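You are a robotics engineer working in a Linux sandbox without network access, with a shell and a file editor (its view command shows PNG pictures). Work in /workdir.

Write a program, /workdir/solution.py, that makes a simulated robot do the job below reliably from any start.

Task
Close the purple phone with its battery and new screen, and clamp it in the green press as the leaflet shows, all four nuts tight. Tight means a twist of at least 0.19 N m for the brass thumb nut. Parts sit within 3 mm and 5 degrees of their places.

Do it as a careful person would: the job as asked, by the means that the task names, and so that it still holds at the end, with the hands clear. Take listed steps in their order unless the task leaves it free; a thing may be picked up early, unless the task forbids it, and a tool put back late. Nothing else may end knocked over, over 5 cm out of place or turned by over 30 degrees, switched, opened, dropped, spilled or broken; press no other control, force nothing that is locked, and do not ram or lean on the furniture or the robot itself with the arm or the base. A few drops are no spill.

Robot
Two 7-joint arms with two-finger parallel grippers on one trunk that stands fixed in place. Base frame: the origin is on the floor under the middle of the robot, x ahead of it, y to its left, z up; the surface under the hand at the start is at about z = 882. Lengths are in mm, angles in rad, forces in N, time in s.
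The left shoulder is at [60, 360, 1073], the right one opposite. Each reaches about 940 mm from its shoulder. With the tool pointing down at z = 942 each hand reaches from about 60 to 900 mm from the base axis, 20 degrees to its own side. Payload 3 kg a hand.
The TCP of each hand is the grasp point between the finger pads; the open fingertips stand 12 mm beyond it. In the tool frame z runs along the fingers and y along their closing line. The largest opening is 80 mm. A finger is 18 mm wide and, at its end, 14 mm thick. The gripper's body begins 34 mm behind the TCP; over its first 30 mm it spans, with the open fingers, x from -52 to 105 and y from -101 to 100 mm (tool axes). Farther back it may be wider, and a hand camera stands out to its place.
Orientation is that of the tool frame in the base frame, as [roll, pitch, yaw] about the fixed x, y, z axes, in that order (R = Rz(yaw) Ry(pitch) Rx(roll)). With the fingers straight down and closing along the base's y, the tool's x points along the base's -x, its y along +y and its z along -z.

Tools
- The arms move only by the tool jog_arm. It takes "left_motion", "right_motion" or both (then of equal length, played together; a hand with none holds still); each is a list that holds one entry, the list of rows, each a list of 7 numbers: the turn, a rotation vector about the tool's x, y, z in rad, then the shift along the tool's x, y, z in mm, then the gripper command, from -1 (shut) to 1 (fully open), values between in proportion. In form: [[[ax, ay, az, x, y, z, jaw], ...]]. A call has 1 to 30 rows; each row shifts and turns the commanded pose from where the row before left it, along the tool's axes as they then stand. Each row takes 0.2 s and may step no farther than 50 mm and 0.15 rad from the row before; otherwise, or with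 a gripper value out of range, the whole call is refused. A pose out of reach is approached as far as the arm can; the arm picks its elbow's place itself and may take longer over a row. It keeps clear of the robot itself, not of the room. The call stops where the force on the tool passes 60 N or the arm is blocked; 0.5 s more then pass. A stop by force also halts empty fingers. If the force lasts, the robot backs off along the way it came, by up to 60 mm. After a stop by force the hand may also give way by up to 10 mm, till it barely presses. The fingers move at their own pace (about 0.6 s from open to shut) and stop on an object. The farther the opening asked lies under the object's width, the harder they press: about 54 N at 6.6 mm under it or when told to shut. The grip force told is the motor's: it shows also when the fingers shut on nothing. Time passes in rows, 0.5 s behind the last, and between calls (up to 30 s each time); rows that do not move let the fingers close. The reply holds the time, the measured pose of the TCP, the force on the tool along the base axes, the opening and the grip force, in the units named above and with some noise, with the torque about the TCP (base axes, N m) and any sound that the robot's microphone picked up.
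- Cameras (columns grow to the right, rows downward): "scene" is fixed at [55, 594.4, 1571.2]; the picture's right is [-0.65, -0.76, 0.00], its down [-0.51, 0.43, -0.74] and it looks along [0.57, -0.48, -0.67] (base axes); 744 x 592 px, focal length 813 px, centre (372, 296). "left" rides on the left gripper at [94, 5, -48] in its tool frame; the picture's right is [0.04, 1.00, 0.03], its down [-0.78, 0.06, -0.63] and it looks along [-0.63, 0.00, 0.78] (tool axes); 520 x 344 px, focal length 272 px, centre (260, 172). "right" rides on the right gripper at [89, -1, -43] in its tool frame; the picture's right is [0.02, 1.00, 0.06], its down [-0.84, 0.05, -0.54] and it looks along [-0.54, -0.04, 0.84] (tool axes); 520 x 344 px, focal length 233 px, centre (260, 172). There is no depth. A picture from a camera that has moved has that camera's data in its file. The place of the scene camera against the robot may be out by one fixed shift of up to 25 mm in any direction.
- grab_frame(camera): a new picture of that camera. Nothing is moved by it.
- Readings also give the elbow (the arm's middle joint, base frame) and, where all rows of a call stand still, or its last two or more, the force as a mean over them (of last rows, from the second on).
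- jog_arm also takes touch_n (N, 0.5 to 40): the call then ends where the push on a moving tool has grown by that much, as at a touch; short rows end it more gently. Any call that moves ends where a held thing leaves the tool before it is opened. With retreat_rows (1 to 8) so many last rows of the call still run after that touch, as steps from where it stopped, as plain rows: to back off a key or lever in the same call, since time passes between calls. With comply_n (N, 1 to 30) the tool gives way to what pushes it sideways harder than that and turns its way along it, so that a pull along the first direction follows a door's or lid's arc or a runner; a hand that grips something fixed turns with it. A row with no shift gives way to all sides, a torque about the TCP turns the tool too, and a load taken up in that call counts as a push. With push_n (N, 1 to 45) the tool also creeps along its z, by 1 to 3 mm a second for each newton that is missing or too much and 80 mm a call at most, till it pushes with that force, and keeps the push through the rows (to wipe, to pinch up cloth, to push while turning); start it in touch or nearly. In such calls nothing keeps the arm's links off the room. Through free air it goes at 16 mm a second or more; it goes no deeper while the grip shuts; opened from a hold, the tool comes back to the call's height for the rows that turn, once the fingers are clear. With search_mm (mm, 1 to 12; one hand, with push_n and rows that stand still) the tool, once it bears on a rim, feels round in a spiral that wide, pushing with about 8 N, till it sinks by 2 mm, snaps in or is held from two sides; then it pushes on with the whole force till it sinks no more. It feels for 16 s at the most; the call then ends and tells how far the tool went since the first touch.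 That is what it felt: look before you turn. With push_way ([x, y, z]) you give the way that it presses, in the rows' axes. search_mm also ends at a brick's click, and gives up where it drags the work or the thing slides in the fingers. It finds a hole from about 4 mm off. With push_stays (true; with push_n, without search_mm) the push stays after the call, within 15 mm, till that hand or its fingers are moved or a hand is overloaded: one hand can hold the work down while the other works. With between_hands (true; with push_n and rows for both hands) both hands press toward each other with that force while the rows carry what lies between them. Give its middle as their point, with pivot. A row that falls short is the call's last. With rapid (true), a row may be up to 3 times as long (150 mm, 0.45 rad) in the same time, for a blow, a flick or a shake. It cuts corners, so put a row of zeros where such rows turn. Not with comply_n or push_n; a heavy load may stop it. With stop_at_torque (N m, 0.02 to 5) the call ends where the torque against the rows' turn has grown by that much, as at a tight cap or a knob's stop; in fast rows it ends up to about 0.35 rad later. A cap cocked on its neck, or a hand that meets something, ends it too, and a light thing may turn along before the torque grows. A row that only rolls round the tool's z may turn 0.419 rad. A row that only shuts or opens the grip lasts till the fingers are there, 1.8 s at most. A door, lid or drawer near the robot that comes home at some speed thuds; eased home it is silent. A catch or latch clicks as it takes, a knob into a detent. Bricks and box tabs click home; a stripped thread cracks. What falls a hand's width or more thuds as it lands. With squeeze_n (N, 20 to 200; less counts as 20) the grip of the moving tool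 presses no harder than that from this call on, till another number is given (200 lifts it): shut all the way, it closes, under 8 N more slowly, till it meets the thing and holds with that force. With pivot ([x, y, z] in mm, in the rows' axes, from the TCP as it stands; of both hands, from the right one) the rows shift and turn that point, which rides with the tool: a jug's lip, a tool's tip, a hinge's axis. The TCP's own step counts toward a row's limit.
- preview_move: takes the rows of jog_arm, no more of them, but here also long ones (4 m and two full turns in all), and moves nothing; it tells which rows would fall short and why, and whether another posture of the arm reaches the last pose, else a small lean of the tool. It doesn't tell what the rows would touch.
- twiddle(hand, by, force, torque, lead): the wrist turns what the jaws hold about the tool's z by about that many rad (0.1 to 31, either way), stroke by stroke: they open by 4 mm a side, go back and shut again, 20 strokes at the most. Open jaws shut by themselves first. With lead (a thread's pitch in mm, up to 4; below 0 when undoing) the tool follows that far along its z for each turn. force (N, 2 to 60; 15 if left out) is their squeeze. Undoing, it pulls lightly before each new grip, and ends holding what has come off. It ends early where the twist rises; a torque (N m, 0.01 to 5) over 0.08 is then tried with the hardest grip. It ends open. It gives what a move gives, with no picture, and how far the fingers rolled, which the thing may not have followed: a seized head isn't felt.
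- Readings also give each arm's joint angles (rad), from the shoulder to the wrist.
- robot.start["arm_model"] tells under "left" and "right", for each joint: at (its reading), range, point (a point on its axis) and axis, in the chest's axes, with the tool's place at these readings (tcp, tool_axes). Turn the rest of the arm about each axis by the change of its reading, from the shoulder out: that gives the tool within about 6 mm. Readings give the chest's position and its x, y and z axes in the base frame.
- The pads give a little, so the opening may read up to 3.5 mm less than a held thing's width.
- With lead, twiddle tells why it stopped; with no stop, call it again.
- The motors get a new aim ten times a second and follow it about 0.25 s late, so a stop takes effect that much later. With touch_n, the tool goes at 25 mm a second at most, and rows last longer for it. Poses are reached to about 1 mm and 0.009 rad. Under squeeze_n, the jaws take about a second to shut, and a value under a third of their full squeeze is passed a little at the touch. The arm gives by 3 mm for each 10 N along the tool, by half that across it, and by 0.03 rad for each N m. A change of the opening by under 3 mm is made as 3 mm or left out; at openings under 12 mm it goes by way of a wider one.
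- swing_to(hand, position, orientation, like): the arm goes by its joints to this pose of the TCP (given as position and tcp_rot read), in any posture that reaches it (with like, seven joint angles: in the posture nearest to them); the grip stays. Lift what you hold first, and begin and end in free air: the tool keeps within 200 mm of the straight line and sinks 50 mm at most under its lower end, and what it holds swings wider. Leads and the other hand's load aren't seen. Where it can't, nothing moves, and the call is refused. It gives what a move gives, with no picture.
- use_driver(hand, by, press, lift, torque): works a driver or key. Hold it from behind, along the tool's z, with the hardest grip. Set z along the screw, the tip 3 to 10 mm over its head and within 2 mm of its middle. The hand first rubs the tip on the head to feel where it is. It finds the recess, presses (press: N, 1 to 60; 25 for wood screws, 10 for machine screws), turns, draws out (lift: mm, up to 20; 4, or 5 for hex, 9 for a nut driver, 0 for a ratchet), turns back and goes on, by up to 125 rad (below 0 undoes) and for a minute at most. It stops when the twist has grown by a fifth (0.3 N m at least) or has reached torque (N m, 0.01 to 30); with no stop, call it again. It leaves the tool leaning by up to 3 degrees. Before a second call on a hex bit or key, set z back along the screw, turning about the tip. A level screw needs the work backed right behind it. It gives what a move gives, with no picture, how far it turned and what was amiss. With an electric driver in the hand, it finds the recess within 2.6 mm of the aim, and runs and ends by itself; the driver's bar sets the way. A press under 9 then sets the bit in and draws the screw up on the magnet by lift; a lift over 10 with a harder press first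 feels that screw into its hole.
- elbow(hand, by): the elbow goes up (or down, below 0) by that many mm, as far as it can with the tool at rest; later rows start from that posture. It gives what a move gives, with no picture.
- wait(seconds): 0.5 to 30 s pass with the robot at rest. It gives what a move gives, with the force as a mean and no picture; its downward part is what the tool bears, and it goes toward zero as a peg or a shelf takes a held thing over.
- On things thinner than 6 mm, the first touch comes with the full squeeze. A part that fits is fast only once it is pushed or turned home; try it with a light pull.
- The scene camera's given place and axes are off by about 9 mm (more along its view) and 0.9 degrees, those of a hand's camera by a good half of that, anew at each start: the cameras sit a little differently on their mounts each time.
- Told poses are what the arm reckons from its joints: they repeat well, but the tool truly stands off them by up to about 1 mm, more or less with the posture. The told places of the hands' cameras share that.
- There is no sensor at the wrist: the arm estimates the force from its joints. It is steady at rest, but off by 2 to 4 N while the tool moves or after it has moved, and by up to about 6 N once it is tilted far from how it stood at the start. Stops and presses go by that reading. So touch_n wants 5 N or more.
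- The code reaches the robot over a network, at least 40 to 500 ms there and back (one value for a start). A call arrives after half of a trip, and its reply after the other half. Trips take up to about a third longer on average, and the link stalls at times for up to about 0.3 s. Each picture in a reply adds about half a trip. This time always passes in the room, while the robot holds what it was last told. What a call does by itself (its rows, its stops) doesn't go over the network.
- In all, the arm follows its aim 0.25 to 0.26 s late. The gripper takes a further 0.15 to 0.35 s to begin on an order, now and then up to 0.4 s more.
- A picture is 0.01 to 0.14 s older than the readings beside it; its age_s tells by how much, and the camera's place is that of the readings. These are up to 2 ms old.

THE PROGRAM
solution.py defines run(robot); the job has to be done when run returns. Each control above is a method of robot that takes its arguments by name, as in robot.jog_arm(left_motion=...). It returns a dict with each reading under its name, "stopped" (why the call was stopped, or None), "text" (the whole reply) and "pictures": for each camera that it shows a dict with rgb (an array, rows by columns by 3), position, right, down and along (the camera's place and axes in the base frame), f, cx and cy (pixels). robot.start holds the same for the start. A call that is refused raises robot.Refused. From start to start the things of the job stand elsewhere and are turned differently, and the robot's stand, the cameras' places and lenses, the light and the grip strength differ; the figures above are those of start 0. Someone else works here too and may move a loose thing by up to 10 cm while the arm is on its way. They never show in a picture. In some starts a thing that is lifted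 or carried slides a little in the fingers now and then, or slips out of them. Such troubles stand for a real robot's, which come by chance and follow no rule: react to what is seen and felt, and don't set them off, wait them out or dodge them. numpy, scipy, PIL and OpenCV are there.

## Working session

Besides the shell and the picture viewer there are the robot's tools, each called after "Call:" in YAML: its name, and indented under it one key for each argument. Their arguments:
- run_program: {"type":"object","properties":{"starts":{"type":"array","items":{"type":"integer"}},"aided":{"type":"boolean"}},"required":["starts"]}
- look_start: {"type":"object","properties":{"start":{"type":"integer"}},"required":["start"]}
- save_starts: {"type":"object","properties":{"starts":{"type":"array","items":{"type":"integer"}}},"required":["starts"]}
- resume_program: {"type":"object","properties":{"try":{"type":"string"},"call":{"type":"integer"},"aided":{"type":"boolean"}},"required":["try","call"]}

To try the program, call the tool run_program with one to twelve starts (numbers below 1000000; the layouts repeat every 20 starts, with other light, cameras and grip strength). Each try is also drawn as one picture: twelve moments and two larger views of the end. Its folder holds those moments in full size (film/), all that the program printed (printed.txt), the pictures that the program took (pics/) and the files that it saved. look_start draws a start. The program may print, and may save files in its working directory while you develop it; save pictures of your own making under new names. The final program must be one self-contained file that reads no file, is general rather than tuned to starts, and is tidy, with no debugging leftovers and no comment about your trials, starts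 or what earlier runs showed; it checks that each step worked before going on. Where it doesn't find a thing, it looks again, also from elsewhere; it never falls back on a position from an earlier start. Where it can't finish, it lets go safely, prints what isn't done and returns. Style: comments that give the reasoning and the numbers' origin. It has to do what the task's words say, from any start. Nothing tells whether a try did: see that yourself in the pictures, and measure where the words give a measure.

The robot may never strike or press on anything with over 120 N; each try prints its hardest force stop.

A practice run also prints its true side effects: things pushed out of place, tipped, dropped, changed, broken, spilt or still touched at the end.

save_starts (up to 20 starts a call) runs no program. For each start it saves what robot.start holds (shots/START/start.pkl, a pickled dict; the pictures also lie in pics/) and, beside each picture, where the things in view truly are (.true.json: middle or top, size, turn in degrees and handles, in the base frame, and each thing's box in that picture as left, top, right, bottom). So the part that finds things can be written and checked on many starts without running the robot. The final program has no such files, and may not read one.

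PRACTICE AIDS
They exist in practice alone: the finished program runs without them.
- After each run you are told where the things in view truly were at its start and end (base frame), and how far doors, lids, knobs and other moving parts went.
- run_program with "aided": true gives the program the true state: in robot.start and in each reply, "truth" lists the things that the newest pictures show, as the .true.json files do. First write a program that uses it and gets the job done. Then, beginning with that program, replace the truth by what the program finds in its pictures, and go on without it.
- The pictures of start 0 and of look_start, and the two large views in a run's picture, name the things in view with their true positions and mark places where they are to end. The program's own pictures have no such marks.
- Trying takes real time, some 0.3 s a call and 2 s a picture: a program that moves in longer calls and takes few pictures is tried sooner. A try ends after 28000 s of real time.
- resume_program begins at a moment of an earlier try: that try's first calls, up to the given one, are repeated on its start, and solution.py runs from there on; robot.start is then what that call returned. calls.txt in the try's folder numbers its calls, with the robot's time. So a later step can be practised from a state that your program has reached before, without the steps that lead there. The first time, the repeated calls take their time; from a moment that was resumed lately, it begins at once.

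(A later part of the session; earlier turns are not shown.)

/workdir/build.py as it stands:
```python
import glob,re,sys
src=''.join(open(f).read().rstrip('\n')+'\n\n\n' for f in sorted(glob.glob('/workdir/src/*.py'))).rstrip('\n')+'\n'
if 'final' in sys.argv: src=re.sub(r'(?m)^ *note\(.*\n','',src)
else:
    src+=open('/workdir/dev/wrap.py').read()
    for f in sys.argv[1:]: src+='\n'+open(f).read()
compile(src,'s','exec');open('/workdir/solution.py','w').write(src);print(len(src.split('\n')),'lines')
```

Call:
run_program:
  starts: [200,201,202,203,204,205,206,207,208,209]

```text
start 200: the program ran to its end; ended at 1440 s after 668 calls; force stops 0; side effects: none; picture: runs/027_start200/film.png
truly, at the start (base frame, mm): green screen press middle [477.0, 180.0, 912.0], turned 13.0 degrees; red press pad middle [511.0, -37.0, 898.0], turned 13.0 degrees; open purple phone middle [433.0, 294.0, 898.0], turned -4.0 degrees; pouch battery middle [715.0, -52.0, 897.0], turned 172.0 degrees; replacement screen middle [492.0, 45.0, 896.0], turned 13.0 degrees; red press pad middle [725.0, -137.0, 898.0], turned 8.0 degrees; pressure plate middle [693.0, 108.0, 912.0], turned 137.0 degrees; nylon spacer middle [701.0, 339.0, 891.0], turned 62.0 degrees; nylon spacer middle [707.0, 301.0, 891.0], turned 24.0 degrees; nylon spacer middle [728.0, 266.0, 891.0], turned 44.0 degrees; nylon spacer middle [644.0, 336.0, 891.0], turned 97.0 degrees; brass thumb nut middle [671.0, 286.0, 894.0], turned -166.0 degrees; brass thumb nut middle [677.0, 235.0, 894.0], turned -53.0 degrees; brass thumb nut middle [598.0, 339.0, 894.0], turned 69.0 degrees; brass thumb nut middle [611.0, 216.0, 894.0], turned 118.0 degrees; corroded circuit board middle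 [466.0, -159.0, 883.0], turned -71.0 degrees
truly, at the end (base frame, mm): green screen press middle [477.0, 182.0, 912.0], turned 12.0 degrees; pressure plate middle [477.0, 182.0, 935.0], turned -168.0 degrees; nylon spacer middle [537.0, 239.0, 930.0], turned 64.0 degrees; nylon spacer middle [556.0, 154.0, 930.0], turned 67.0 degrees; brass thumb nut middle [538.0, 239.0, 941.0], turned -7.0 degrees; brass thumb nut middle [556.0, 155.0, 941.0], turned 96.0 degrees; brass thumb nut middle [416.0, 125.0, 941.0], turned 127.0 degrees; brass thumb nut middle [397.0, 209.0, 941.0], turned -19.0 degrees; bath run key middle [617.0, -434.0, 934.0], slid to -0.0 (shut 0.0, open 2.0); corroded circuit board middle [484.0, -237.0, 883.0], turned 119.0 degrees; bath lid middle [704.0, -360.0, 997.0], turned to -0.0 degrees (shut 0.0, open 105.0); corroded circuit board middle [466.0, -159.0, 883.0], turned -71.0 degrees; phone mat middle [433.0, 294.0, 888.0], turned -94.0 degrees; ultrasonic cleaning bath middle [678.0, -364.0, 937.0], turned -82.0 degrees
truly, parts that move: bath lid turns from 0 (shut) to 105 (open) degrees: -0 at the start, -0 to -0 on the way, -0 at the end; bath run key slides from 0 (shut) to 2 (open) mm: -0 at the start, -0 to -0 on the way, -0 at the end
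The phone is closed and clamped, all four nuts are tight.

start 201: the program ran to its end; ended at 890 s after 430 calls; force stops 0; side effects: none; picture: runs/027_start201/film.png
truly, at the start (base frame, mm): green screen press middle [399.0, 92.0, 905.0], turned 3.0 degrees; red press pad middle [430.0, -124.0, 891.0], turned 10.0 degrees; open purple phone middle [347.0, 207.0, 891.0], turned -4.0 degrees; pouch battery middle [615.0, -112.0, 890.0], turned 10.0 degrees; replacement screen middle [414.0, -32.0, 889.0], turned 10.0 degrees; red press pad middle [629.0, -194.0, 891.0], turned 10.0 degrees; pressure plate middle [592.0, 22.0, 904.0], turned -80.0 degrees; nylon spacer middle [597.0, 247.0, 885.0], turned -9.0 degrees; nylon spacer middle [615.0, 187.0, 885.0], turned 4.0 degrees; nylon spacer middle [606.0, 153.0, 885.0], turned -16.0 degrees; nylon spacer middle [545.0, 247.0, 885.0], turned 100.0 degrees; brass thumb nut middle [563.0, 191.0, 888.0], turned 100.0 degrees; brass thumb nut middle [525.0, 139.0, 888.0], turned -110.0 degrees; brass thumb nut middle [510.0, 246.0, 888.0], turned 36.0 degrees; brass thumb nut middle [510.0, 199.0, 888.0], turned 115.0 degrees; press parts mat middle [594.0, 15.0, 882.0], turned -80.0 degrees
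truly, at the end (base frame, mm): green screen press middle [397.0, 95.0, 905.0], turned 2.0 degrees; red press pad middle [397.0, 95.0, 893.0], turned 2.0 degrees; open purple phone middle [397.0, 95.0, 900.0], turned 2.0 degrees; pressure plate middle [397.0, 95.0, 929.0], turned -179.0 degrees; nylon spacer middle [467.0, 138.0, 924.0], turned -19.0 degrees; nylon spacer middle [468.0, 54.0, 924.0], turned -6.0 degrees; nylon spacer middle [324.0, 136.0, 923.0], turned -44.0 degrees; nylon spacer middle [328.0, 51.0, 923.0], turned 101.0 degrees; brass thumb nut middle [467.0, 140.0, 935.0], turned 161.0 degrees; brass thumb nut middle [469.0, 55.0, 935.0], turned -29.0 degrees; brass thumb nut middle [327.0, 50.0, 934.0], turned -106.0 degrees; brass thumb nut middle [324.0, 135.0, 934.0], turned 32.0 degrees; corroded circuit board middle [392.0, -366.0, 877.0], turned -100.0 degrees; bath lid middle [620.0, -437.0, 990.0], turned to -0.0 degrees (shut 0.0, open 105.0); bath run key middle [536.0, -514.0, 928.0], slid to -0.0 (shut 0.0, open 2.0); corroded circuit board middle [360.0, -259.0, 877.0], turned 144.0 degrees
truly, parts that move: bath lid turns from 0 (shut) to 105 (open) degrees: -0 at the start, -0 to -0 on the way, -0 at the end; bath run key slides from 0 (shut) to 2 (open) mm: -0 at the start, -0 to -0 on the way, -0 at the end
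The phone is closed and clamped, all four nuts are tight.

start 202: the program ran to its end; ended at 1463 s after 764 calls; force stops 0; side effects: none; picture: runs/027_start202/film.png
truly, at the start (base frame, mm): green screen press middle [579.0, 152.0, 899.0], turned -6.0 degrees; red press pad middle [580.0, -43.0, 884.0], turned -5.0 degrees; open purple phone middle [529.0, 281.0, 886.0], turned 3.0 degrees; pouch battery middle [772.0, -89.0, 884.0], turned -171.0 degrees; replacement screen middle [587.0, 44.0, 883.0], turned -5.0 degrees; red press pad middle [771.0, -175.0, 885.0], turned 1.0 degrees; pressure plate middle [763.0, 24.0, 899.0], turned 104.0 degrees; nylon spacer middle [801.0, 273.0, 879.0], turned 77.0 degrees; nylon spacer middle [798.0, 226.0, 879.0], turned 3.0 degrees; nylon spacer middle [816.0, 150.0, 879.0], turned -66.0 degrees; nylon spacer middle [729.0, 240.0, 879.0], turned 102.0 degrees; brass thumb nut middle [760.0, 214.0, 882.0], turned 41.0 degrees; brass thumb nut middle [754.0, 169.0, 882.0], turned -27.0 degrees; brass thumb nut middle [726.0, 284.0, 882.0], turned -155.0 degrees; brass thumb nut middle [714.0, 145.0, 882.0], turned -35.0 degrees; corroded circuit board middle [520.0, -166.0, 871.0], turned 92.0 degrees
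truly, at the end (base frame, mm): green screen press middle [580.0, 154.0, 899.0], turned -6.0 degrees; red press pad middle [580.0, 154.0, 887.0], turned -6.0 degrees; pressure plate middle [580.0, 154.0, 922.0], turned 174.0 degrees; nylon spacer middle [645.0, 105.0, 917.0], turned -5.0 degrees; nylon spacer middle [654.0, 187.0, 917.0], turned -75.0 degrees; brass thumb nut middle [505.0, 120.0, 928.0], turned -60.0 degrees; brass thumb nut middle [645.0, 105.0, 928.0], turned 49.0 degrees; brass thumb nut middle [654.0, 188.0, 928.0], turned -137.0 degrees; brass thumb nut middle [514.0, 203.0, 928.0], turned 118.0 degrees; bath run key middle [630.0, -459.0, 922.0], slid to -0.0 (shut 0.0, open 2.0); corroded circuit board middle [538.0, -254.0, 871.0], turned 103.0 degrees; bath lid middle [726.0, -396.0, 985.0], turned to -0.0 degrees (shut 0.0, open 105.0); corroded circuit board middle [520.0, -166.0, 871.0], turned 92.0 degrees; phone mat middle [529.0, 281.0, 876.0], turned -87.0 degrees; ultrasonic cleaning bath middle [700.0, -396.0, 925.0], turned -90.0 degrees
truly, parts that move: bath run key slides from 0 (shut) to 2 (open) mm: -0 at the start, -0 to -0 on the way, -0 at the end; bath lid turns from 0 (shut) to 105 (open) degrees: -0 at the start, -0 to -0 on the way, -0 at the end
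The phone is closed and clamped, all four nuts are tight.

start 203: the program ran to its end; ended at 1135 s after 514 calls; force stops 1, the hardest at 60 N; side effects: none; picture: runs/027_start203/film.png
truly, at the start (base frame, mm): green screen press middle [452.0, 94.0, 918.0], turned -3.0 degrees; red press pad middle [465.0, -119.0, 904.0], turned -4.0 degrees; open purple phone middle [497.0, 214.0, 906.0], turned 0.0 degrees; pouch battery middle [646.0, -167.0, 902.0], turned -18.0 degrees; replacement screen middle [471.0, -30.0, 903.0], turned -4.0 degrees; red press pad middle [640.0, -253.0, 903.0], turned -4.0 degrees; pressure plate middle [637.0, -24.0, 917.0], turned 100.0 degrees; nylon spacer middle [681.0, 120.0, 898.0], turned -22.0 degrees; nylon spacer middle [679.0, 166.0, 898.0], turned 125.0 degrees; nylon spacer middle [651.0, 111.0, 898.0], turned 15.0 degrees; nylon spacer middle [662.0, 224.0, 898.0], turned 10.0 degrees; brass thumb nut middle [716.0, 192.0, 901.0], turned -149.0 degrees; brass thumb nut middle [607.0, 108.0, 901.0], turned -125.0 degrees; brass thumb nut middle [615.0, 220.0, 901.0], turned -23.0 degrees; brass thumb nut middle [640.0, 156.0, 901.0], turned -51.0 degrees; press parts mat middle [657.0, -26.0, 895.0], turned -94.0 degrees
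truly, at the end (base frame, mm): green screen press middle [453.0, 95.0, 918.0], turned -6.0 degrees; red press pad middle [453.0, 95.0, 906.0], turned -6.0 degrees; pressure plate middle [452.0, 95.0, 941.0], turned -6.0 degrees; nylon spacer middle [517.0, 45.0, 936.0], turned -31.0 degrees; nylon spacer middle [526.0, 128.0, 936.0], turned 3.0 degrees; brass thumb nut middle [527.0, 129.0, 947.0], turned -103.0 degrees; brass thumb nut middle [387.0, 144.0, 947.0], turned -90.0 degrees; brass thumb nut middle [378.0, 61.0, 947.0], turned -10.0 degrees; brass thumb nut middle [518.0, 46.0, 947.0], turned 5.0 degrees; bath lid middle [574.0, -471.0, 1004.0], turned to -0.0 degrees (shut 0.0, open 105.0); bath run key middle [473.0, -526.0, 941.0], slid to -0.0 (shut 0.0, open 2.0); corroded circuit board middle [394.0, -335.0, 891.0], turned -85.0 degrees; ultrasonic cleaning bath middle [548.0, -469.0, 944.0], turned -94.0 degrees; corroded circuit board middle [391.0, -243.0, 891.0], turned 86.0 degrees; phone mat middle [497.0, 214.0, 896.0], turned -90.0 degrees; screen mat middle [468.0, -74.0, 895.0], turned -94.0 degrees
truly, parts that move: bath lid turns from 0 (shut) to 105 (open) degrees: -0 at the start, -0 to -0 on the way, -0 at the end; bath run key slides from 0 (shut) to 2 (open) mm: -0 at the start, -0 to -0 on the way, -0 at the end
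The phone is closed and clamped, all four nuts are tight.

start 204: the program ran to its end; ended at 1093 s after 581 calls; force stops 0; side effects: none; picture: runs/027_start204/film.png
truly, at the start (base frame, mm): green screen press middle [381.0, 130.0, 903.0], turned 5.0 degrees; red press pad middle [426.0, -65.0, 891.0], turned 4.0 degrees; open purple phone middle [355.0, 271.0, 890.0], turned -2.0 degrees; pouch battery middle [607.0, -81.0, 889.0], turned 9.0 degrees; replacement screen middle [421.0, 22.0, 889.0], turned 4.0 degrees; red press pad middle [612.0, -167.0, 890.0], turned 4.0 degrees; pressure plate middle [598.0, 76.0, 903.0], turned 96.0 degrees; nylon spacer middle [627.0, 319.0, 884.0], turned 108.0 degrees; nylon spacer middle [620.0, 256.0, 884.0], turned -56.0 degrees; nylon spacer middle [631.0, 188.0, 884.0], turned 23.0 degrees; nylon spacer middle [598.0, 288.0, 884.0], turned -17.0 degrees; brass thumb nut middle [572.0, 252.0, 887.0], turned 105.0 degrees; brass thumb nut middle [543.0, -71.0, 887.0], turned -145.0 degrees; brass thumb nut middle [522.0, 275.0, 887.0], turned -46.0 degrees; brass thumb nut middle [540.0, 228.0, 887.0], turned 142.0 degrees; bath lid middle [581.0, -398.0, 989.0], turned to -0.0 degrees (shut 0.0, open 105.0)
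truly, at the end (base frame, mm): green screen press middle [385.0, 131.0, 903.0], turned 4.0 degrees; red press pad middle [386.0, 130.0, 891.0], turned 4.0 degrees; pressure plate middle [385.0, 130.0, 925.0], turned 3.0 degrees; nylon spacer middle [319.0, 85.0, 920.0], turned -63.0 degrees; nylon spacer middle [314.0, 166.0, 920.0], turned -13.0 degrees; brass thumb nut middle [320.0, 86.0, 931.0], turned -125.0 degrees; brass thumb nut middle [315.0, 167.0, 931.0], turned 38.0 degrees; bath lid middle [581.0, -398.0, 989.0], turned to -0.0 degrees (shut 0.0, open 105.0); bath run key middle [490.0, -466.0, 927.0], slid to -0.0 (shut 0.0, open 2.0); corroded circuit board middle [352.0, -302.0, 876.0], turned 93.0 degrees; ultrasonic cleaning bath middle [555.0, -399.0, 930.0], turned -86.0 degrees; phone mat middle [355.0, 272.0, 881.0], turned -92.0 degrees; corroded circuit board middle [376.0, -170.0, 876.0], turned 107.0 degrees
truly, parts that move: bath lid turns from 0 (shut) to 105 (open) degrees: -0 at the start, -0 to -0 on the way, -0 at the end; bath run key slides from 0 (shut) to 2 (open) mm: -0 at the start, -0 to -0 on the way, -0 at the end
The phone is closed and clamped, all four nuts are tight.

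start 205: the program ran to its end; ended at 1094 s after 516 calls; force stops 0; side effects: none; picture: runs/027_start205/film.png
truly, at the start (base frame, mm): green screen press middle [348.0, 184.0, 918.0], turned -4.0 degrees; red press pad middle [357.0, -33.0, 904.0], turned 6.0 degrees; open purple phone middle [345.0, 315.0, 905.0], turned 15.0 degrees; pouch battery middle [599.0, -28.0, 902.0], turned -139.0 degrees; replacement screen middle [347.0, 61.0, 902.0], turned 6.0 degrees; red press pad middle [618.0, -112.0, 903.0], turned 13.0 degrees; pressure plate middle [573.0, 103.0, 917.0], turned 96.0 degrees; nylon spacer middle [577.0, 336.0, 897.0], turned -115.0 degrees; nylon spacer middle [566.0, 291.0, 897.0], turned -87.0 degrees; nylon spacer middle [485.0, 286.0, 897.0], turned -70.0 degrees; nylon spacer middle [526.0, 341.0, 897.0], turned -30.0 degrees; brass thumb nut middle [542.0, 225.0, 900.0], turned -89.0 degrees; brass thumb nut middle [529.0, -10.0, 900.0], turned -174.0 degrees; brass thumb nut middle [469.0, 330.0, 900.0], turned -63.0 degrees; brass thumb nut middle [484.0, 217.0, 900.0], turned 100.0 degrees; screen press leaflet middle [727.0, 218.0, 1011.0], turned -77.0 degrees
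truly, at the end (base frame, mm): green screen press middle [344.0, 184.0, 918.0], turned -18.0 degrees; pressure plate middle [344.0, 184.0, 941.0], turned -19.0 degrees; nylon spacer middle [424.0, 201.0, 936.0], turned -139.0 degrees; nylon spacer middle [397.0, 122.0, 936.0], turned -112.0 degrees; nylon spacer middle [290.0, 246.0, 936.0], turned -81.0 degrees; nylon spacer middle [263.0, 167.0, 936.0], turned -48.0 degrees; brass thumb nut middle [424.0, 202.0, 946.0], turned 4.0 degrees; brass thumb nut middle [398.0, 122.0, 946.0], turned 69.0 degrees; brass thumb nut middle [264.0, 166.0, 946.0], turned -64.0 degrees; brass thumb nut middle [291.0, 246.0, 946.0], turned -42.0 degrees; bath run key middle [535.0, -403.0, 940.0], slid to -0.0 (shut 0.0, open 2.0); bath lid middle [615.0, -321.0, 1003.0], turned to -0.0 degrees (shut 0.0, open 105.0); corroded circuit board middle [379.0, -250.0, 890.0], turned 138.0 degrees; ultrasonic cleaning bath middle [589.0, -327.0, 944.0], turned -77.0 degrees; phone mat middle [345.0, 315.0, 895.0], turned -75.0 degrees; corroded circuit board middle [383.0, -137.0, 890.0], turned 110.0 degrees
truly, parts that move: bath lid turns from 0 (shut) to 105 (open) degrees: -0 at the start, -0 to -0 on the way, -0 at the end; bath run key slides from 0 (shut) to 2 (open) mm: -0 at the start, -0 to -0 on the way, -0 at the end
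The phone is closed and clamped, all four nuts are tight.

start 206: the program ran to its end; ended at 925 s after 545 calls; force stops 0; side effects: none; picture: runs/027_start206/film.png
truly, at the start (base frame, mm): green screen press middle [369.0, 67.0, 901.0], turned 3.0 degrees; red press pad middle [410.0, -133.0, 887.0], turned 7.0 degrees; open purple phone middle [374.0, 208.0, 888.0], turned 5.0 degrees; pouch battery middle [591.0, -167.0, 886.0], turned 2.0 degrees; replacement screen middle [399.0, -42.0, 885.0], turned 7.0 degrees; red press pad middle [593.0, -251.0, 887.0], turned 2.0 degrees; pressure plate middle [586.0, -31.0, 901.0], turned -88.0 degrees; nylon spacer middle [630.0, 202.0, 881.0], turned 109.0 degrees; nylon spacer middle [604.0, 138.0, 881.0], turned 157.0 degrees; nylon spacer middle [582.0, 166.0, 881.0], turned 36.0 degrees; nylon spacer middle [567.0, 201.0, 881.0], turned 169.0 degrees; brass thumb nut middle [538.0, 88.0, 884.0], turned 167.0 degrees; brass thumb nut middle [514.0, 171.0, 884.0], turned 84.0 degrees; brass thumb nut middle [532.0, 200.0, 884.0], turned -167.0 degrees; brass thumb nut middle [620.0, 98.0, 884.0], turned -124.0 degrees; screen press leaflet middle [765.0, 31.0, 1007.0], turned -89.0 degrees
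truly, at the end (base frame, mm): green screen press middle [369.0, 69.0, 901.0], turned -2.0 degrees; pressure plate middle [368.0, 69.0, 923.0], turned 178.0 degrees; nylon spacer middle [440.0, 107.0, 919.0], turned 108.0 degrees; nylon spacer middle [435.0, 24.0, 919.0], turned 174.0 degrees; nylon spacer middle [300.0, 114.0, 918.0], turned 59.0 degrees; nylon spacer middle [296.0, 31.0, 918.0], turned 165.0 degrees; brass thumb nut middle [436.0, 24.0, 929.0], turned -59.0 degrees; brass thumb nut middle [301.0, 114.0, 929.0], turned 42.0 degrees; brass thumb nut middle [297.0, 30.0, 929.0], turned -127.0 degrees; brass thumb nut middle [440.0, 108.0, 929.0], turned 5.0 degrees; bath lid middle [543.0, -472.0, 986.0], turned to -0.0 degrees (shut 0.0, open 105.0); bath run key middle [448.0, -536.0, 924.0], slid to -0.0 (shut 0.0, open 2.0); corroded circuit board middle [356.0, -338.0, 873.0], turned 120.0 degrees; ultrasonic cleaning bath middle [517.0, -473.0, 927.0], turned -89.0 degrees; corroded circuit board middle [338.0, -226.0, 873.0], turned 76.0 degrees; phone mat middle [374.0, 208.0, 878.0], turned -85.0 degrees
truly, parts that move: bath lid turns from 0 (shut) to 105 (open) degrees: -0 at the start, -0 to -0 on the way, -0 at the end; bath run key slides from 0 (shut) to 2 (open) mm: -0 at the start, -0 to -0 on the way, -0 at the end
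The phone is closed and clamped, all four nuts are tight.

start 207: the program ran to its end; ended at 824 s after 431 calls; force stops 0; side effects: none; picture: runs/027_start207/film.png
truly, at the start (base frame, mm): green screen press middle [397.0, 99.0, 914.0], turned -6.0 degrees; red press pad middle [364.0, -127.0, 900.0], turned -3.0 degrees; open purple phone middle [390.0, 221.0, 900.0], turned 4.0 degrees; pouch battery middle [577.0, -172.0, 898.0], turned -172.0 degrees; replacement screen middle [369.0, -31.0, 898.0], turned -3.0 degrees; red press pad middle [574.0, -256.0, 899.0], turned 0.0 degrees; pressure plate middle [574.0, -12.0, 913.0], turned 76.0 degrees; nylon spacer middle [632.0, 228.0, 893.0], turned -167.0 degrees; nylon spacer middle [633.0, 181.0, 893.0], turned -78.0 degrees; nylon spacer middle [638.0, 95.0, 893.0], turned -168.0 degrees; nylon spacer middle [537.0, 120.0, 893.0], turned -16.0 degrees; brass thumb nut middle [590.0, 161.0, 896.0], turned -38.0 degrees; brass thumb nut middle [580.0, 101.0, 896.0], turned -13.0 degrees; brass thumb nut middle [560.0, 220.0, 896.0], turned 128.0 degrees; brass thumb nut middle [519.0, 165.0, 896.0], turned 176.0 degrees; bath lid middle [523.0, -467.0, 999.0], turned to -0.0 degrees (shut 0.0, open 105.0)
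truly, at the end (base frame, mm): green screen press middle [394.0, 103.0, 914.0], turned -9.0 degrees; pressure plate middle [394.0, 103.0, 937.0], turned -10.0 degrees; nylon spacer middle [471.0, 133.0, 932.0], turned -175.0 degrees; nylon spacer middle [317.0, 72.0, 932.0], turned -87.0 degrees; nylon spacer middle [457.0, 48.0, 932.0], turned -179.0 degrees; nylon spacer middle [330.0, 157.0, 932.0], turned -6.0 degrees; brass thumb nut middle [317.0, 72.0, 943.0], turned -124.0 degrees; brass thumb nut middle [458.0, 49.0, 943.0], turned 14.0 degrees; brass thumb nut middle [472.0, 133.0, 943.0], turned 41.0 degrees; brass thumb nut middle [331.0, 156.0, 943.0], turned 36.0 degrees; bath lid middle [523.0, -467.0, 999.0], turned to -0.0 degrees (shut 0.0, open 105.0); bath run key middle [426.0, -526.0, 936.0], slid to -0.0 (shut 0.0, open 2.0); ultrasonic cleaning bath middle [497.0, -466.0, 939.0], turned -91.0 degrees; corroded circuit board middle [345.0, -278.0, 885.0], turned 115.0 degrees; corroded circuit board middle [327.0, -217.0, 885.0], turned 90.0 degrees; phone mat middle [390.0, 221.0, 890.0], turned -86.0 degrees
truly, parts that move: bath lid turns from 0 (shut) to 105 (open) degrees: -0 at the start, -0 to -0 on the way, -0 at the end; bath run key slides from 0 (shut) to 2 (open) mm: -0 at the start, -0 to -0 on the way, -0 at the end
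The phone is closed and clamped, all four nuts are tight.

start 208: the program ran to its end; ended at 807 s after 479 calls; force stops 1, the hardest at 60 N; side effects: none; picture: runs/027_start208/film.png
truly, at the start (base frame, mm): green screen press middle [415.0, 86.0, 900.0], turned 11.0 degrees; red press pad middle [402.0, -140.0, 886.0], turned -14.0 degrees; open purple phone middle [475.0, 213.0, 888.0], turned -7.0 degrees; pouch battery middle [594.0, -189.0, 885.0], turned -164.0 degrees; replacement screen middle [422.0, -58.0, 884.0], turned -14.0 degrees; red press pad middle [583.0, -280.0, 886.0], turned -7.0 degrees; pressure plate middle [612.0, -48.0, 899.0], turned 83.0 degrees; nylon spacer middle [677.0, 166.0, 880.0], turned 145.0 degrees; nylon spacer middle [694.0, 112.0, 880.0], turned 135.0 degrees; nylon spacer middle [524.0, -59.0, 875.0], turned 1.0 degrees; nylon spacer middle [651.0, 185.0, 880.0], turned -78.0 degrees; brass thumb nut middle [634.0, 152.0, 883.0], turned -138.0 degrees; brass thumb nut middle [625.0, 106.0, 883.0], turned -139.0 degrees; brass thumb nut middle [601.0, 193.0, 883.0], turned 28.0 degrees; brass thumb nut middle [585.0, 107.0, 883.0], turned -113.0 degrees; bath lid middle [506.0, -496.0, 986.0], turned to -0.0 degrees (shut 0.0, open 105.0)
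truly, at the end (base frame, mm): green screen press middle [412.0, 87.0, 900.0], turned 12.0 degrees; pressure plate middle [413.0, 86.0, 922.0], turned 12.0 degrees; nylon spacer middle [471.0, 141.0, 918.0], turned 168.0 degrees; nylon spacer middle [487.0, 60.0, 917.0], turned -73.0 degrees; brass thumb nut middle [471.0, 141.0, 928.0], turned -76.0 degrees; brass thumb nut middle [488.0, 61.0, 928.0], turned 50.0 degrees; brass thumb nut middle [354.0, 33.0, 928.0], turned 152.0 degrees; brass thumb nut middle [337.0, 113.0, 928.0], turned 52.0 degrees; bath lid middle [506.0, -496.0, 986.0], turned to -0.0 degrees (shut 0.0, open 105.0); bath run key middle [403.0, -546.0, 923.0], slid to -0.0 (shut 0.0, open 2.0); ultrasonic cleaning bath middle [480.0, -493.0, 927.0], turned -97.0 degrees; corroded circuit board middle [336.0, -314.0, 873.0], turned 122.0 degrees; corroded circuit board middle [349.0, -216.0, 873.0], turned 76.0 degrees; phone mat middle [475.0, 213.0, 878.0], turned -97.0 degrees; screen mat middle [413.0, -98.0, 877.0], turned -104.0 degrees
truly, parts that move: bath lid turns from 0 (shut) to 105 (open) degrees: -0 at the start, -0 to -0 on the way, -0 at the end; bath run key slides from 0 (shut) to 2 (open) mm: -0 at the start, -0 to -0 on the way, -0 at the end
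The phone is closed and clamped, all four nuts are tight.

start 209: the program ran to its end; ended at 1006 s after 562 calls; force stops 0; side effects: none; picture: runs/027_start209/film.png
truly, at the start (base frame, mm): green screen press middle [456.0, 121.0, 911.0], turned -14.0 degrees; red press pad middle [437.0, -104.0, 896.0], turned -16.0 degrees; open purple phone middle [493.0, 227.0, 898.0], turned -10.0 degrees; pouch battery middle [595.0, -171.0, 895.0], turned -2.0 degrees; replacement screen middle [460.0, -24.0, 895.0], turned -16.0 degrees; red press pad middle [574.0, -263.0, 896.0], turned -14.0 degrees; pressure plate middle [642.0, -43.0, 909.0], turned -107.0 degrees; nylon spacer middle [715.0, 177.0, 890.0], turned -30.0 degrees; nylon spacer middle [613.0, 109.0, 890.0], turned 37.0 degrees; nylon spacer middle [687.0, 62.0, 890.0], turned 21.0 degrees; nylon spacer middle [659.0, 188.0, 890.0], turned -75.0 degrees; brass thumb nut middle [686.0, 141.0, 893.0], turned -56.0 degrees; brass thumb nut middle [641.0, 88.0, 893.0], turned 161.0 degrees; brass thumb nut middle [606.0, 207.0, 892.0], turned -50.0 degrees; brass thumb nut middle [620.0, 149.0, 893.0], turned 20.0 degrees; phone mat middle [493.0, 227.0, 888.0], turned -100.0 degrees
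truly, at the end (base frame, mm): green screen press middle [458.0, 118.0, 911.0], turned -14.0 degrees; pressure plate middle [457.0, 117.0, 933.0], turned 166.0 degrees; nylon spacer middle [535.0, 141.0, 928.0], turned -36.0 degrees; nylon spacer middle [399.0, 174.0, 928.0], turned 82.0 degrees; nylon spacer middle [514.0, 61.0, 928.0], turned 16.0 degrees; nylon spacer middle [381.0, 94.0, 928.0], turned -79.0 degrees; brass thumb nut middle [535.0, 142.0, 939.0], turned 36.0 degrees; brass thumb nut middle [515.0, 61.0, 939.0], turned -115.0 degrees; brass thumb nut middle [400.0, 175.0, 939.0], turned 8.0 degrees; brass thumb nut middle [380.0, 94.0, 939.0], turned 52.0 degrees; bath lid middle [473.0, -467.0, 996.0], turned to -0.0 degrees (shut 0.0, open 105.0); bath run key middle [366.0, -505.0, 933.0], slid to -0.0 (shut 0.0, open 2.0); ultrasonic cleaning bath middle [448.0, -461.0, 937.0], turned -104.0 degrees; corroded circuit board middle [328.0, -293.0, 883.0], turned 38.0 degrees; corroded circuit board middle [309.0, -213.0, 883.0], turned 102.0 degrees; phone mat middle [493.0, 227.0, 888.0], turned -100.0 degrees
truly, parts that move: bath lid turns from 0 (shut) to 105 (open) degrees: -0 at the start, -0 to -0 on the way, -0 at the end; bath run key slides from 0 (shut) to 2 (open) mm: -0 at the start, -0 to -0 on the way, -0 at the end
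The phone is closed and clamped, all four nuts are tight.
```

```bash
cd /workdir; ls runs/027_start203 runs/027_start203/film | head -40; ls runs/027_start203/pics | wc -l; head -5 runs/027_start203/calls.txt | cut -c1-300; for s in 203 208; do echo == $s; cat runs/027_start$s/printed.txt; grep -n -i "force\|60" runs/027_start$s/calls.txt | grep -i "stop" | grep -v "as was asked\|torque" | cut -c1-400 | head; done
```

```text
runs/027_start203:
calls.txt
film
film.png
pics
printed.txt
solution.py

runs/027_start203/film:
00_0s.png
01_36s.png
02_91s.png
03_128s.png
04_183s.png
05_256s.png
06_399s.png
07_566s.png
08_701s.png
09_820s.png
10_1012s.png
11_1135s.png
228
1 1.8 s jog_arm
2 2.3 s grab_frame
3 4.9 s jog_arm
4 5.4 s grab_frame
5 7.5 s jog_arm
== 203
The phone is closed and clamped, all four nuts are tight.
== 208
The phone is closed and clamped, all four nuts are tight.
```

View /workdir/runs/027_start203/film.png

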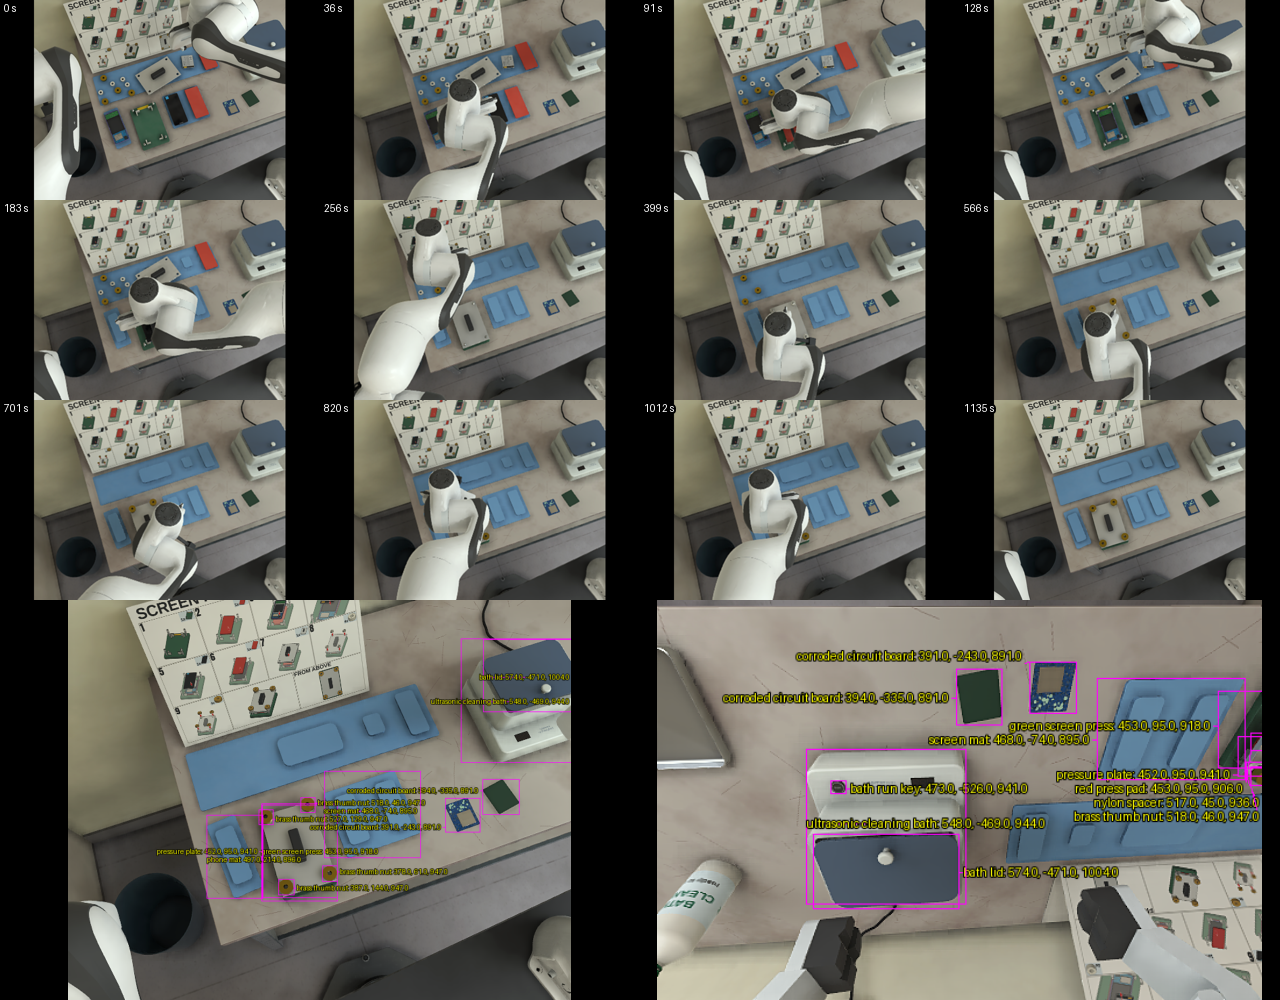

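```bash
cd /workdir && cp solution.py tmp/final_027.py && md5sum solution.py && python build.py && cat dev/wrap.py | cut -c1-220 && cat dev/calls.py
```

```text
fae21db537155fa7dfb0ade1a4c0a525  solution.py
1620 lines


# ======== development wrapper ========
import pickle as _pk, time as _tm, traceback as _tb
_D = dict(t=0.0, n=0, truth=None, log=None, rec=[])
def _f(a):
    if isinstance(a, np.ndarray) and a.shape == (4, 4):
        return "<%.1f %.1f %.1f h%.1f t%.1f>" % (*a[:3, 3], np.degrees(heading(a)), np.degrees(tilt(a)))
    if isinstance(a, (np.ndarray, tuple)) and np.ndim(a): return "[" + " ".join("%.1f" % x if len(a) > 2 else "%.2f" % x for x in a) + "]"
    if isinstance(a, (float, np.floating, np.ndarray)): return "%.2f" % a
    return str(a)
def note(*a, level=0, truth=None):
    s = " ".join(map(_f, a))
    if truth is not None and _D["truth"]:
        c = [t for t in _D["truth"] if t["name"].endswith(truth.model.name.split()[-1]) and "yaw" in t]
        if c:
            t = min(c, key=lambda t: np.linalg.norm(np.r_[t["centre"][:2], t["foot_top_z"][0]] - truth.pose[:3, 3]))
            s += " TRUE %g %g %g h%g t%g" % (*t["centre"][:2], t["foot_top_z"][0], t["yaw"], t["tilt"])
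    print("%s%d %.0f %s" % ("." if level else "", _D["n"], _D["t"], s), file=_D["log"], flush=True)
class _Proxy:
    def __init__(s, r):
        s._r = r; s.start = r.start; s.Refused = r.Refused; s._f = open("rec.pkl", "wb"); s._keep("start", {}, r.start)
    def _keep(s, name, k, r):
        q = dict(r)
        if q.get("pictures"):
            q["pictures"] = {c: dict(p, rgb=cv2.imencode(".png", np.asarray(p["rgb"]))[1].tobytes()) for c, p in q["pictures"].items()}
        _pk.dump((name, k, q), s._f); s._f.flush()
    def __getattr__(s, name):
        def call(**k):
            r = getattr(s._r, name)(**k); _D["n"] += 1; _D["t"] = r.get("time", _D["t"]); _D["truth"] = r.get("truth") or _D["truth"]
            s._keep(name, k, r)
            extra = [l for l in r["text"].split("\n") if "sound" in l.lower() or "heard" in l.lower()]
            if extra: note("  SOUND", extra)
            if r.get("stopped"): note("  STOP", r["stopped"][:150], level="as was asked" in r["stopped"] or "torque grew" in r["stopped"])
            return r
        return call
_run = run
def run(robot):
    _D["log"] = open("log.txt", "w"); t0 = _tm.process_time()
    try: _run(_Proxy(robot))
    except Exception: note("CRASH", _tb.format_exc()); print("CRASH")
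    note("END cpu", _tm.process_time() - t0)
import sys as _sys
_look, _fit = Arm.look, Scene.fit
def _lk(s):
    sh = _look(s); sh.n = _D["n"]; return sh
def _ft(s, th, shots, doubt, *a, **k):
    e = dict(n=_D["n"], who=_sys._getframe(1).f_code.co_name, name=th.model.name, before=th.pose, doubt=doubt, a=a, k=k, scale=s.scale, bench=s.bench, back=s.back, things=[(t.model.name, t.pose, t.loose) for t in s.thing
    e["share"] = q = _fit(s, th, shots, doubt, *a, **k); e["after"] = th.pose
    if "snap" not in _D: _D["snap"] = open("snap.pkl", "wb")
    _pk.dump(e, _D["snap"]); _D["snap"].flush(); return q
Arm.look, Scene.fit = _lk, _ft
import sys; sys.path.insert(0,'/workdir/dev')
from off import *
R=load(sys.argv[1])
for n in range(int(sys.argv[2]),min(int(sys.argv[3])+1,len(R))):
    name,k,r=R[n]
    if name=='grab_frame': continue
    h=k.get('hand') or ('left' if 'left_motion' in k else 'right'); P=toolpose(r,h); net=np.eye(4); rows=k.get(h+'_motion',[[]])[0]
    for row in rows: net=net@from_step(np.r_[row[3:6],row[:3]])
    p=n-1
    while h+'_position' not in R[p][2]: p-=1
    Q=toolpose(R[p][2],h)
    extra=[l[:110] for l in r['text'].split('\n') if 'short' in l or 'longer' in l or 'note' in l.lower()]
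    print(n,'%.1fs'%(r['time']-R[p][2]['time']),len(rows),'cmd',(Q[:3,:3]@net[:3,3]).round(1),'%.2f'%sum(x[2] for x in rows),'pos',P[:3,3].round(1),'t%.1f'%np.degrees(tilt(P)),'F',np.round(r[h+'_ft_force']).astype(int),'Tz',r[h+'_ft_torque'][2],'w',r[h+'_gripper_width'],np.round(r[h+'_joint angles'],1) if len(sys.argv)>4 else '',*extra)
```

Call:
run_program:
  starts: [203,208]
  aided: true

```text
start 203: the program ran to its end; ended at 1138 s after 526 calls; force stops 0; side effects: none; picture: runs/028_start203/film.png
truly, at the start (base frame, mm): green screen press middle [452.0, 94.0, 918.0], turned -3.0 degrees; red press pad middle [465.0, -119.0, 904.0], turned -4.0 degrees; open purple phone middle [497.0, 214.0, 906.0], turned 0.0 degrees; pouch battery middle [646.0, -167.0, 902.0], turned -18.0 degrees; replacement screen middle [471.0, -30.0, 903.0], turned -4.0 degrees; red press pad middle [640.0, -253.0, 903.0], turned -4.0 degrees; pressure plate middle [637.0, -24.0, 917.0], turned 100.0 degrees; nylon spacer middle [681.0, 120.0, 898.0], turned -22.0 degrees; nylon spacer middle [679.0, 166.0, 898.0], turned 125.0 degrees; nylon spacer middle [651.0, 111.0, 898.0], turned 15.0 degrees; nylon spacer middle [662.0, 224.0, 898.0], turned 10.0 degrees; brass thumb nut middle [716.0, 192.0, 901.0], turned -149.0 degrees; brass thumb nut middle [607.0, 108.0, 901.0], turned -125.0 degrees; brass thumb nut middle [615.0, 220.0, 901.0], turned -23.0 degrees; brass thumb nut middle [640.0, 156.0, 901.0], turned -51.0 degrees; press parts mat middle [657.0, -26.0, 895.0], turned -94.0 degrees
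truly, at the end (base frame, mm): green screen press middle [451.0, 92.0, 918.0], turned -7.0 degrees; pressure plate middle [450.0, 92.0, 941.0], turned -7.0 degrees; nylon spacer middle [515.0, 41.0, 936.0], turned -30.0 degrees; nylon spacer middle [526.0, 124.0, 936.0], turned 3.0 degrees; brass thumb nut middle [526.0, 125.0, 947.0], turned -97.0 degrees; brass thumb nut middle [387.0, 142.0, 947.0], turned -119.0 degrees; brass thumb nut middle [377.0, 59.0, 947.0], turned -28.0 degrees; brass thumb nut middle [516.0, 42.0, 947.0], turned -4.0 degrees; bath lid middle [574.0, -471.0, 1004.0], turned to -0.0 degrees (shut 0.0, open 105.0); bath run key middle [473.0, -526.0, 941.0], slid to -0.0 (shut 0.0, open 2.0); corroded circuit board middle [394.0, -335.0, 891.0], turned -85.0 degrees; ultrasonic cleaning bath middle [548.0, -469.0, 944.0], turned -94.0 degrees; corroded circuit board middle [391.0, -243.0, 891.0], turned 86.0 degrees; phone mat middle [497.0, 214.0, 896.0], turned -90.0 degrees; screen mat middle [468.0, -74.0, 895.0], turned -94.0 degrees
truly, parts that move: bath lid turns from 0 (shut) to 105 (open) degrees: -0 at the start, -0 to -0 on the way, -0 at the end; bath run key slides from 0 (shut) to 2 (open) mm: -0 at the start, -0 to -0 on the way, -0 at the end
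The phone is closed and clamped, all four nuts are tight.

start 208: the program ran to its end; ended at 705 s after 428 calls; force stops 0; side effects: none; picture: runs/028_start208/film.png
truly, at the start (base frame, mm): green screen press middle [415.0, 86.0, 900.0], turned 11.0 degrees; red press pad middle [402.0, -140.0, 886.0], turned -14.0 degrees; open purple phone middle [475.0, 213.0, 888.0], turned -7.0 degrees; pouch battery middle [594.0, -189.0, 885.0], turned -164.0 degrees; replacement screen middle [422.0, -58.0, 884.0], turned -14.0 degrees; red press pad middle [583.0, -280.0, 886.0], turned -7.0 degrees; pressure plate middle [612.0, -48.0, 899.0], turned 83.0 degrees; nylon spacer middle [677.0, 166.0, 880.0], turned 145.0 degrees; nylon spacer middle [694.0, 112.0, 880.0], turned 135.0 degrees; nylon spacer middle [524.0, -59.0, 875.0], turned 1.0 degrees; nylon spacer middle [651.0, 185.0, 880.0], turned -78.0 degrees; brass thumb nut middle [634.0, 152.0, 883.0], turned -138.0 degrees; brass thumb nut middle [625.0, 106.0, 883.0], turned -139.0 degrees; brass thumb nut middle [601.0, 193.0, 883.0], turned 28.0 degrees; brass thumb nut middle [585.0, 107.0, 883.0], turned -113.0 degrees; bath lid middle [506.0, -496.0, 986.0], turned to -0.0 degrees (shut 0.0, open 105.0)
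truly, at the end (base frame, mm): green screen press middle [414.0, 86.0, 900.0], turned 12.0 degrees; pressure plate middle [414.0, 86.0, 922.0], turned 12.0 degrees; nylon spacer middle [473.0, 139.0, 917.0], turned 170.0 degrees; nylon spacer middle [489.0, 60.0, 918.0], turned -76.0 degrees; brass thumb nut middle [473.0, 140.0, 928.0], turned 69.0 degrees; brass thumb nut middle [489.0, 60.0, 928.0], turned 70.0 degrees; brass thumb nut middle [355.0, 33.0, 928.0], turned -133.0 degrees; brass thumb nut middle [339.0, 113.0, 928.0], turned 55.0 degrees; bath lid middle [506.0, -496.0, 986.0], turned to -0.0 degrees (shut 0.0, open 105.0); bath run key middle [403.0, -546.0, 923.0], slid to -0.0 (shut 0.0, open 2.0); ultrasonic cleaning bath middle [480.0, -493.0, 927.0], turned -97.0 degrees; corroded circuit board middle [336.0, -314.0, 873.0], turned 122.0 degrees; corroded circuit board middle [349.0, -216.0, 873.0], turned 76.0 degrees; phone mat middle [475.0, 213.0, 878.0], turned -97.0 degrees; screen mat middle [413.0, -98.0, 877.0], turned -104.0 degrees
truly, parts that move: bath lid turns from 0 (shut) to 105 (open) degrees: -0 at the start, -0 to -0 on the way, -0 at the end; bath run key slides from 0 (shut) to 2 (open) mm: -0 at the start, -0 to -0 on the way, -0 at the end
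The phone is closed and clamped, all four nuts are tight.
```

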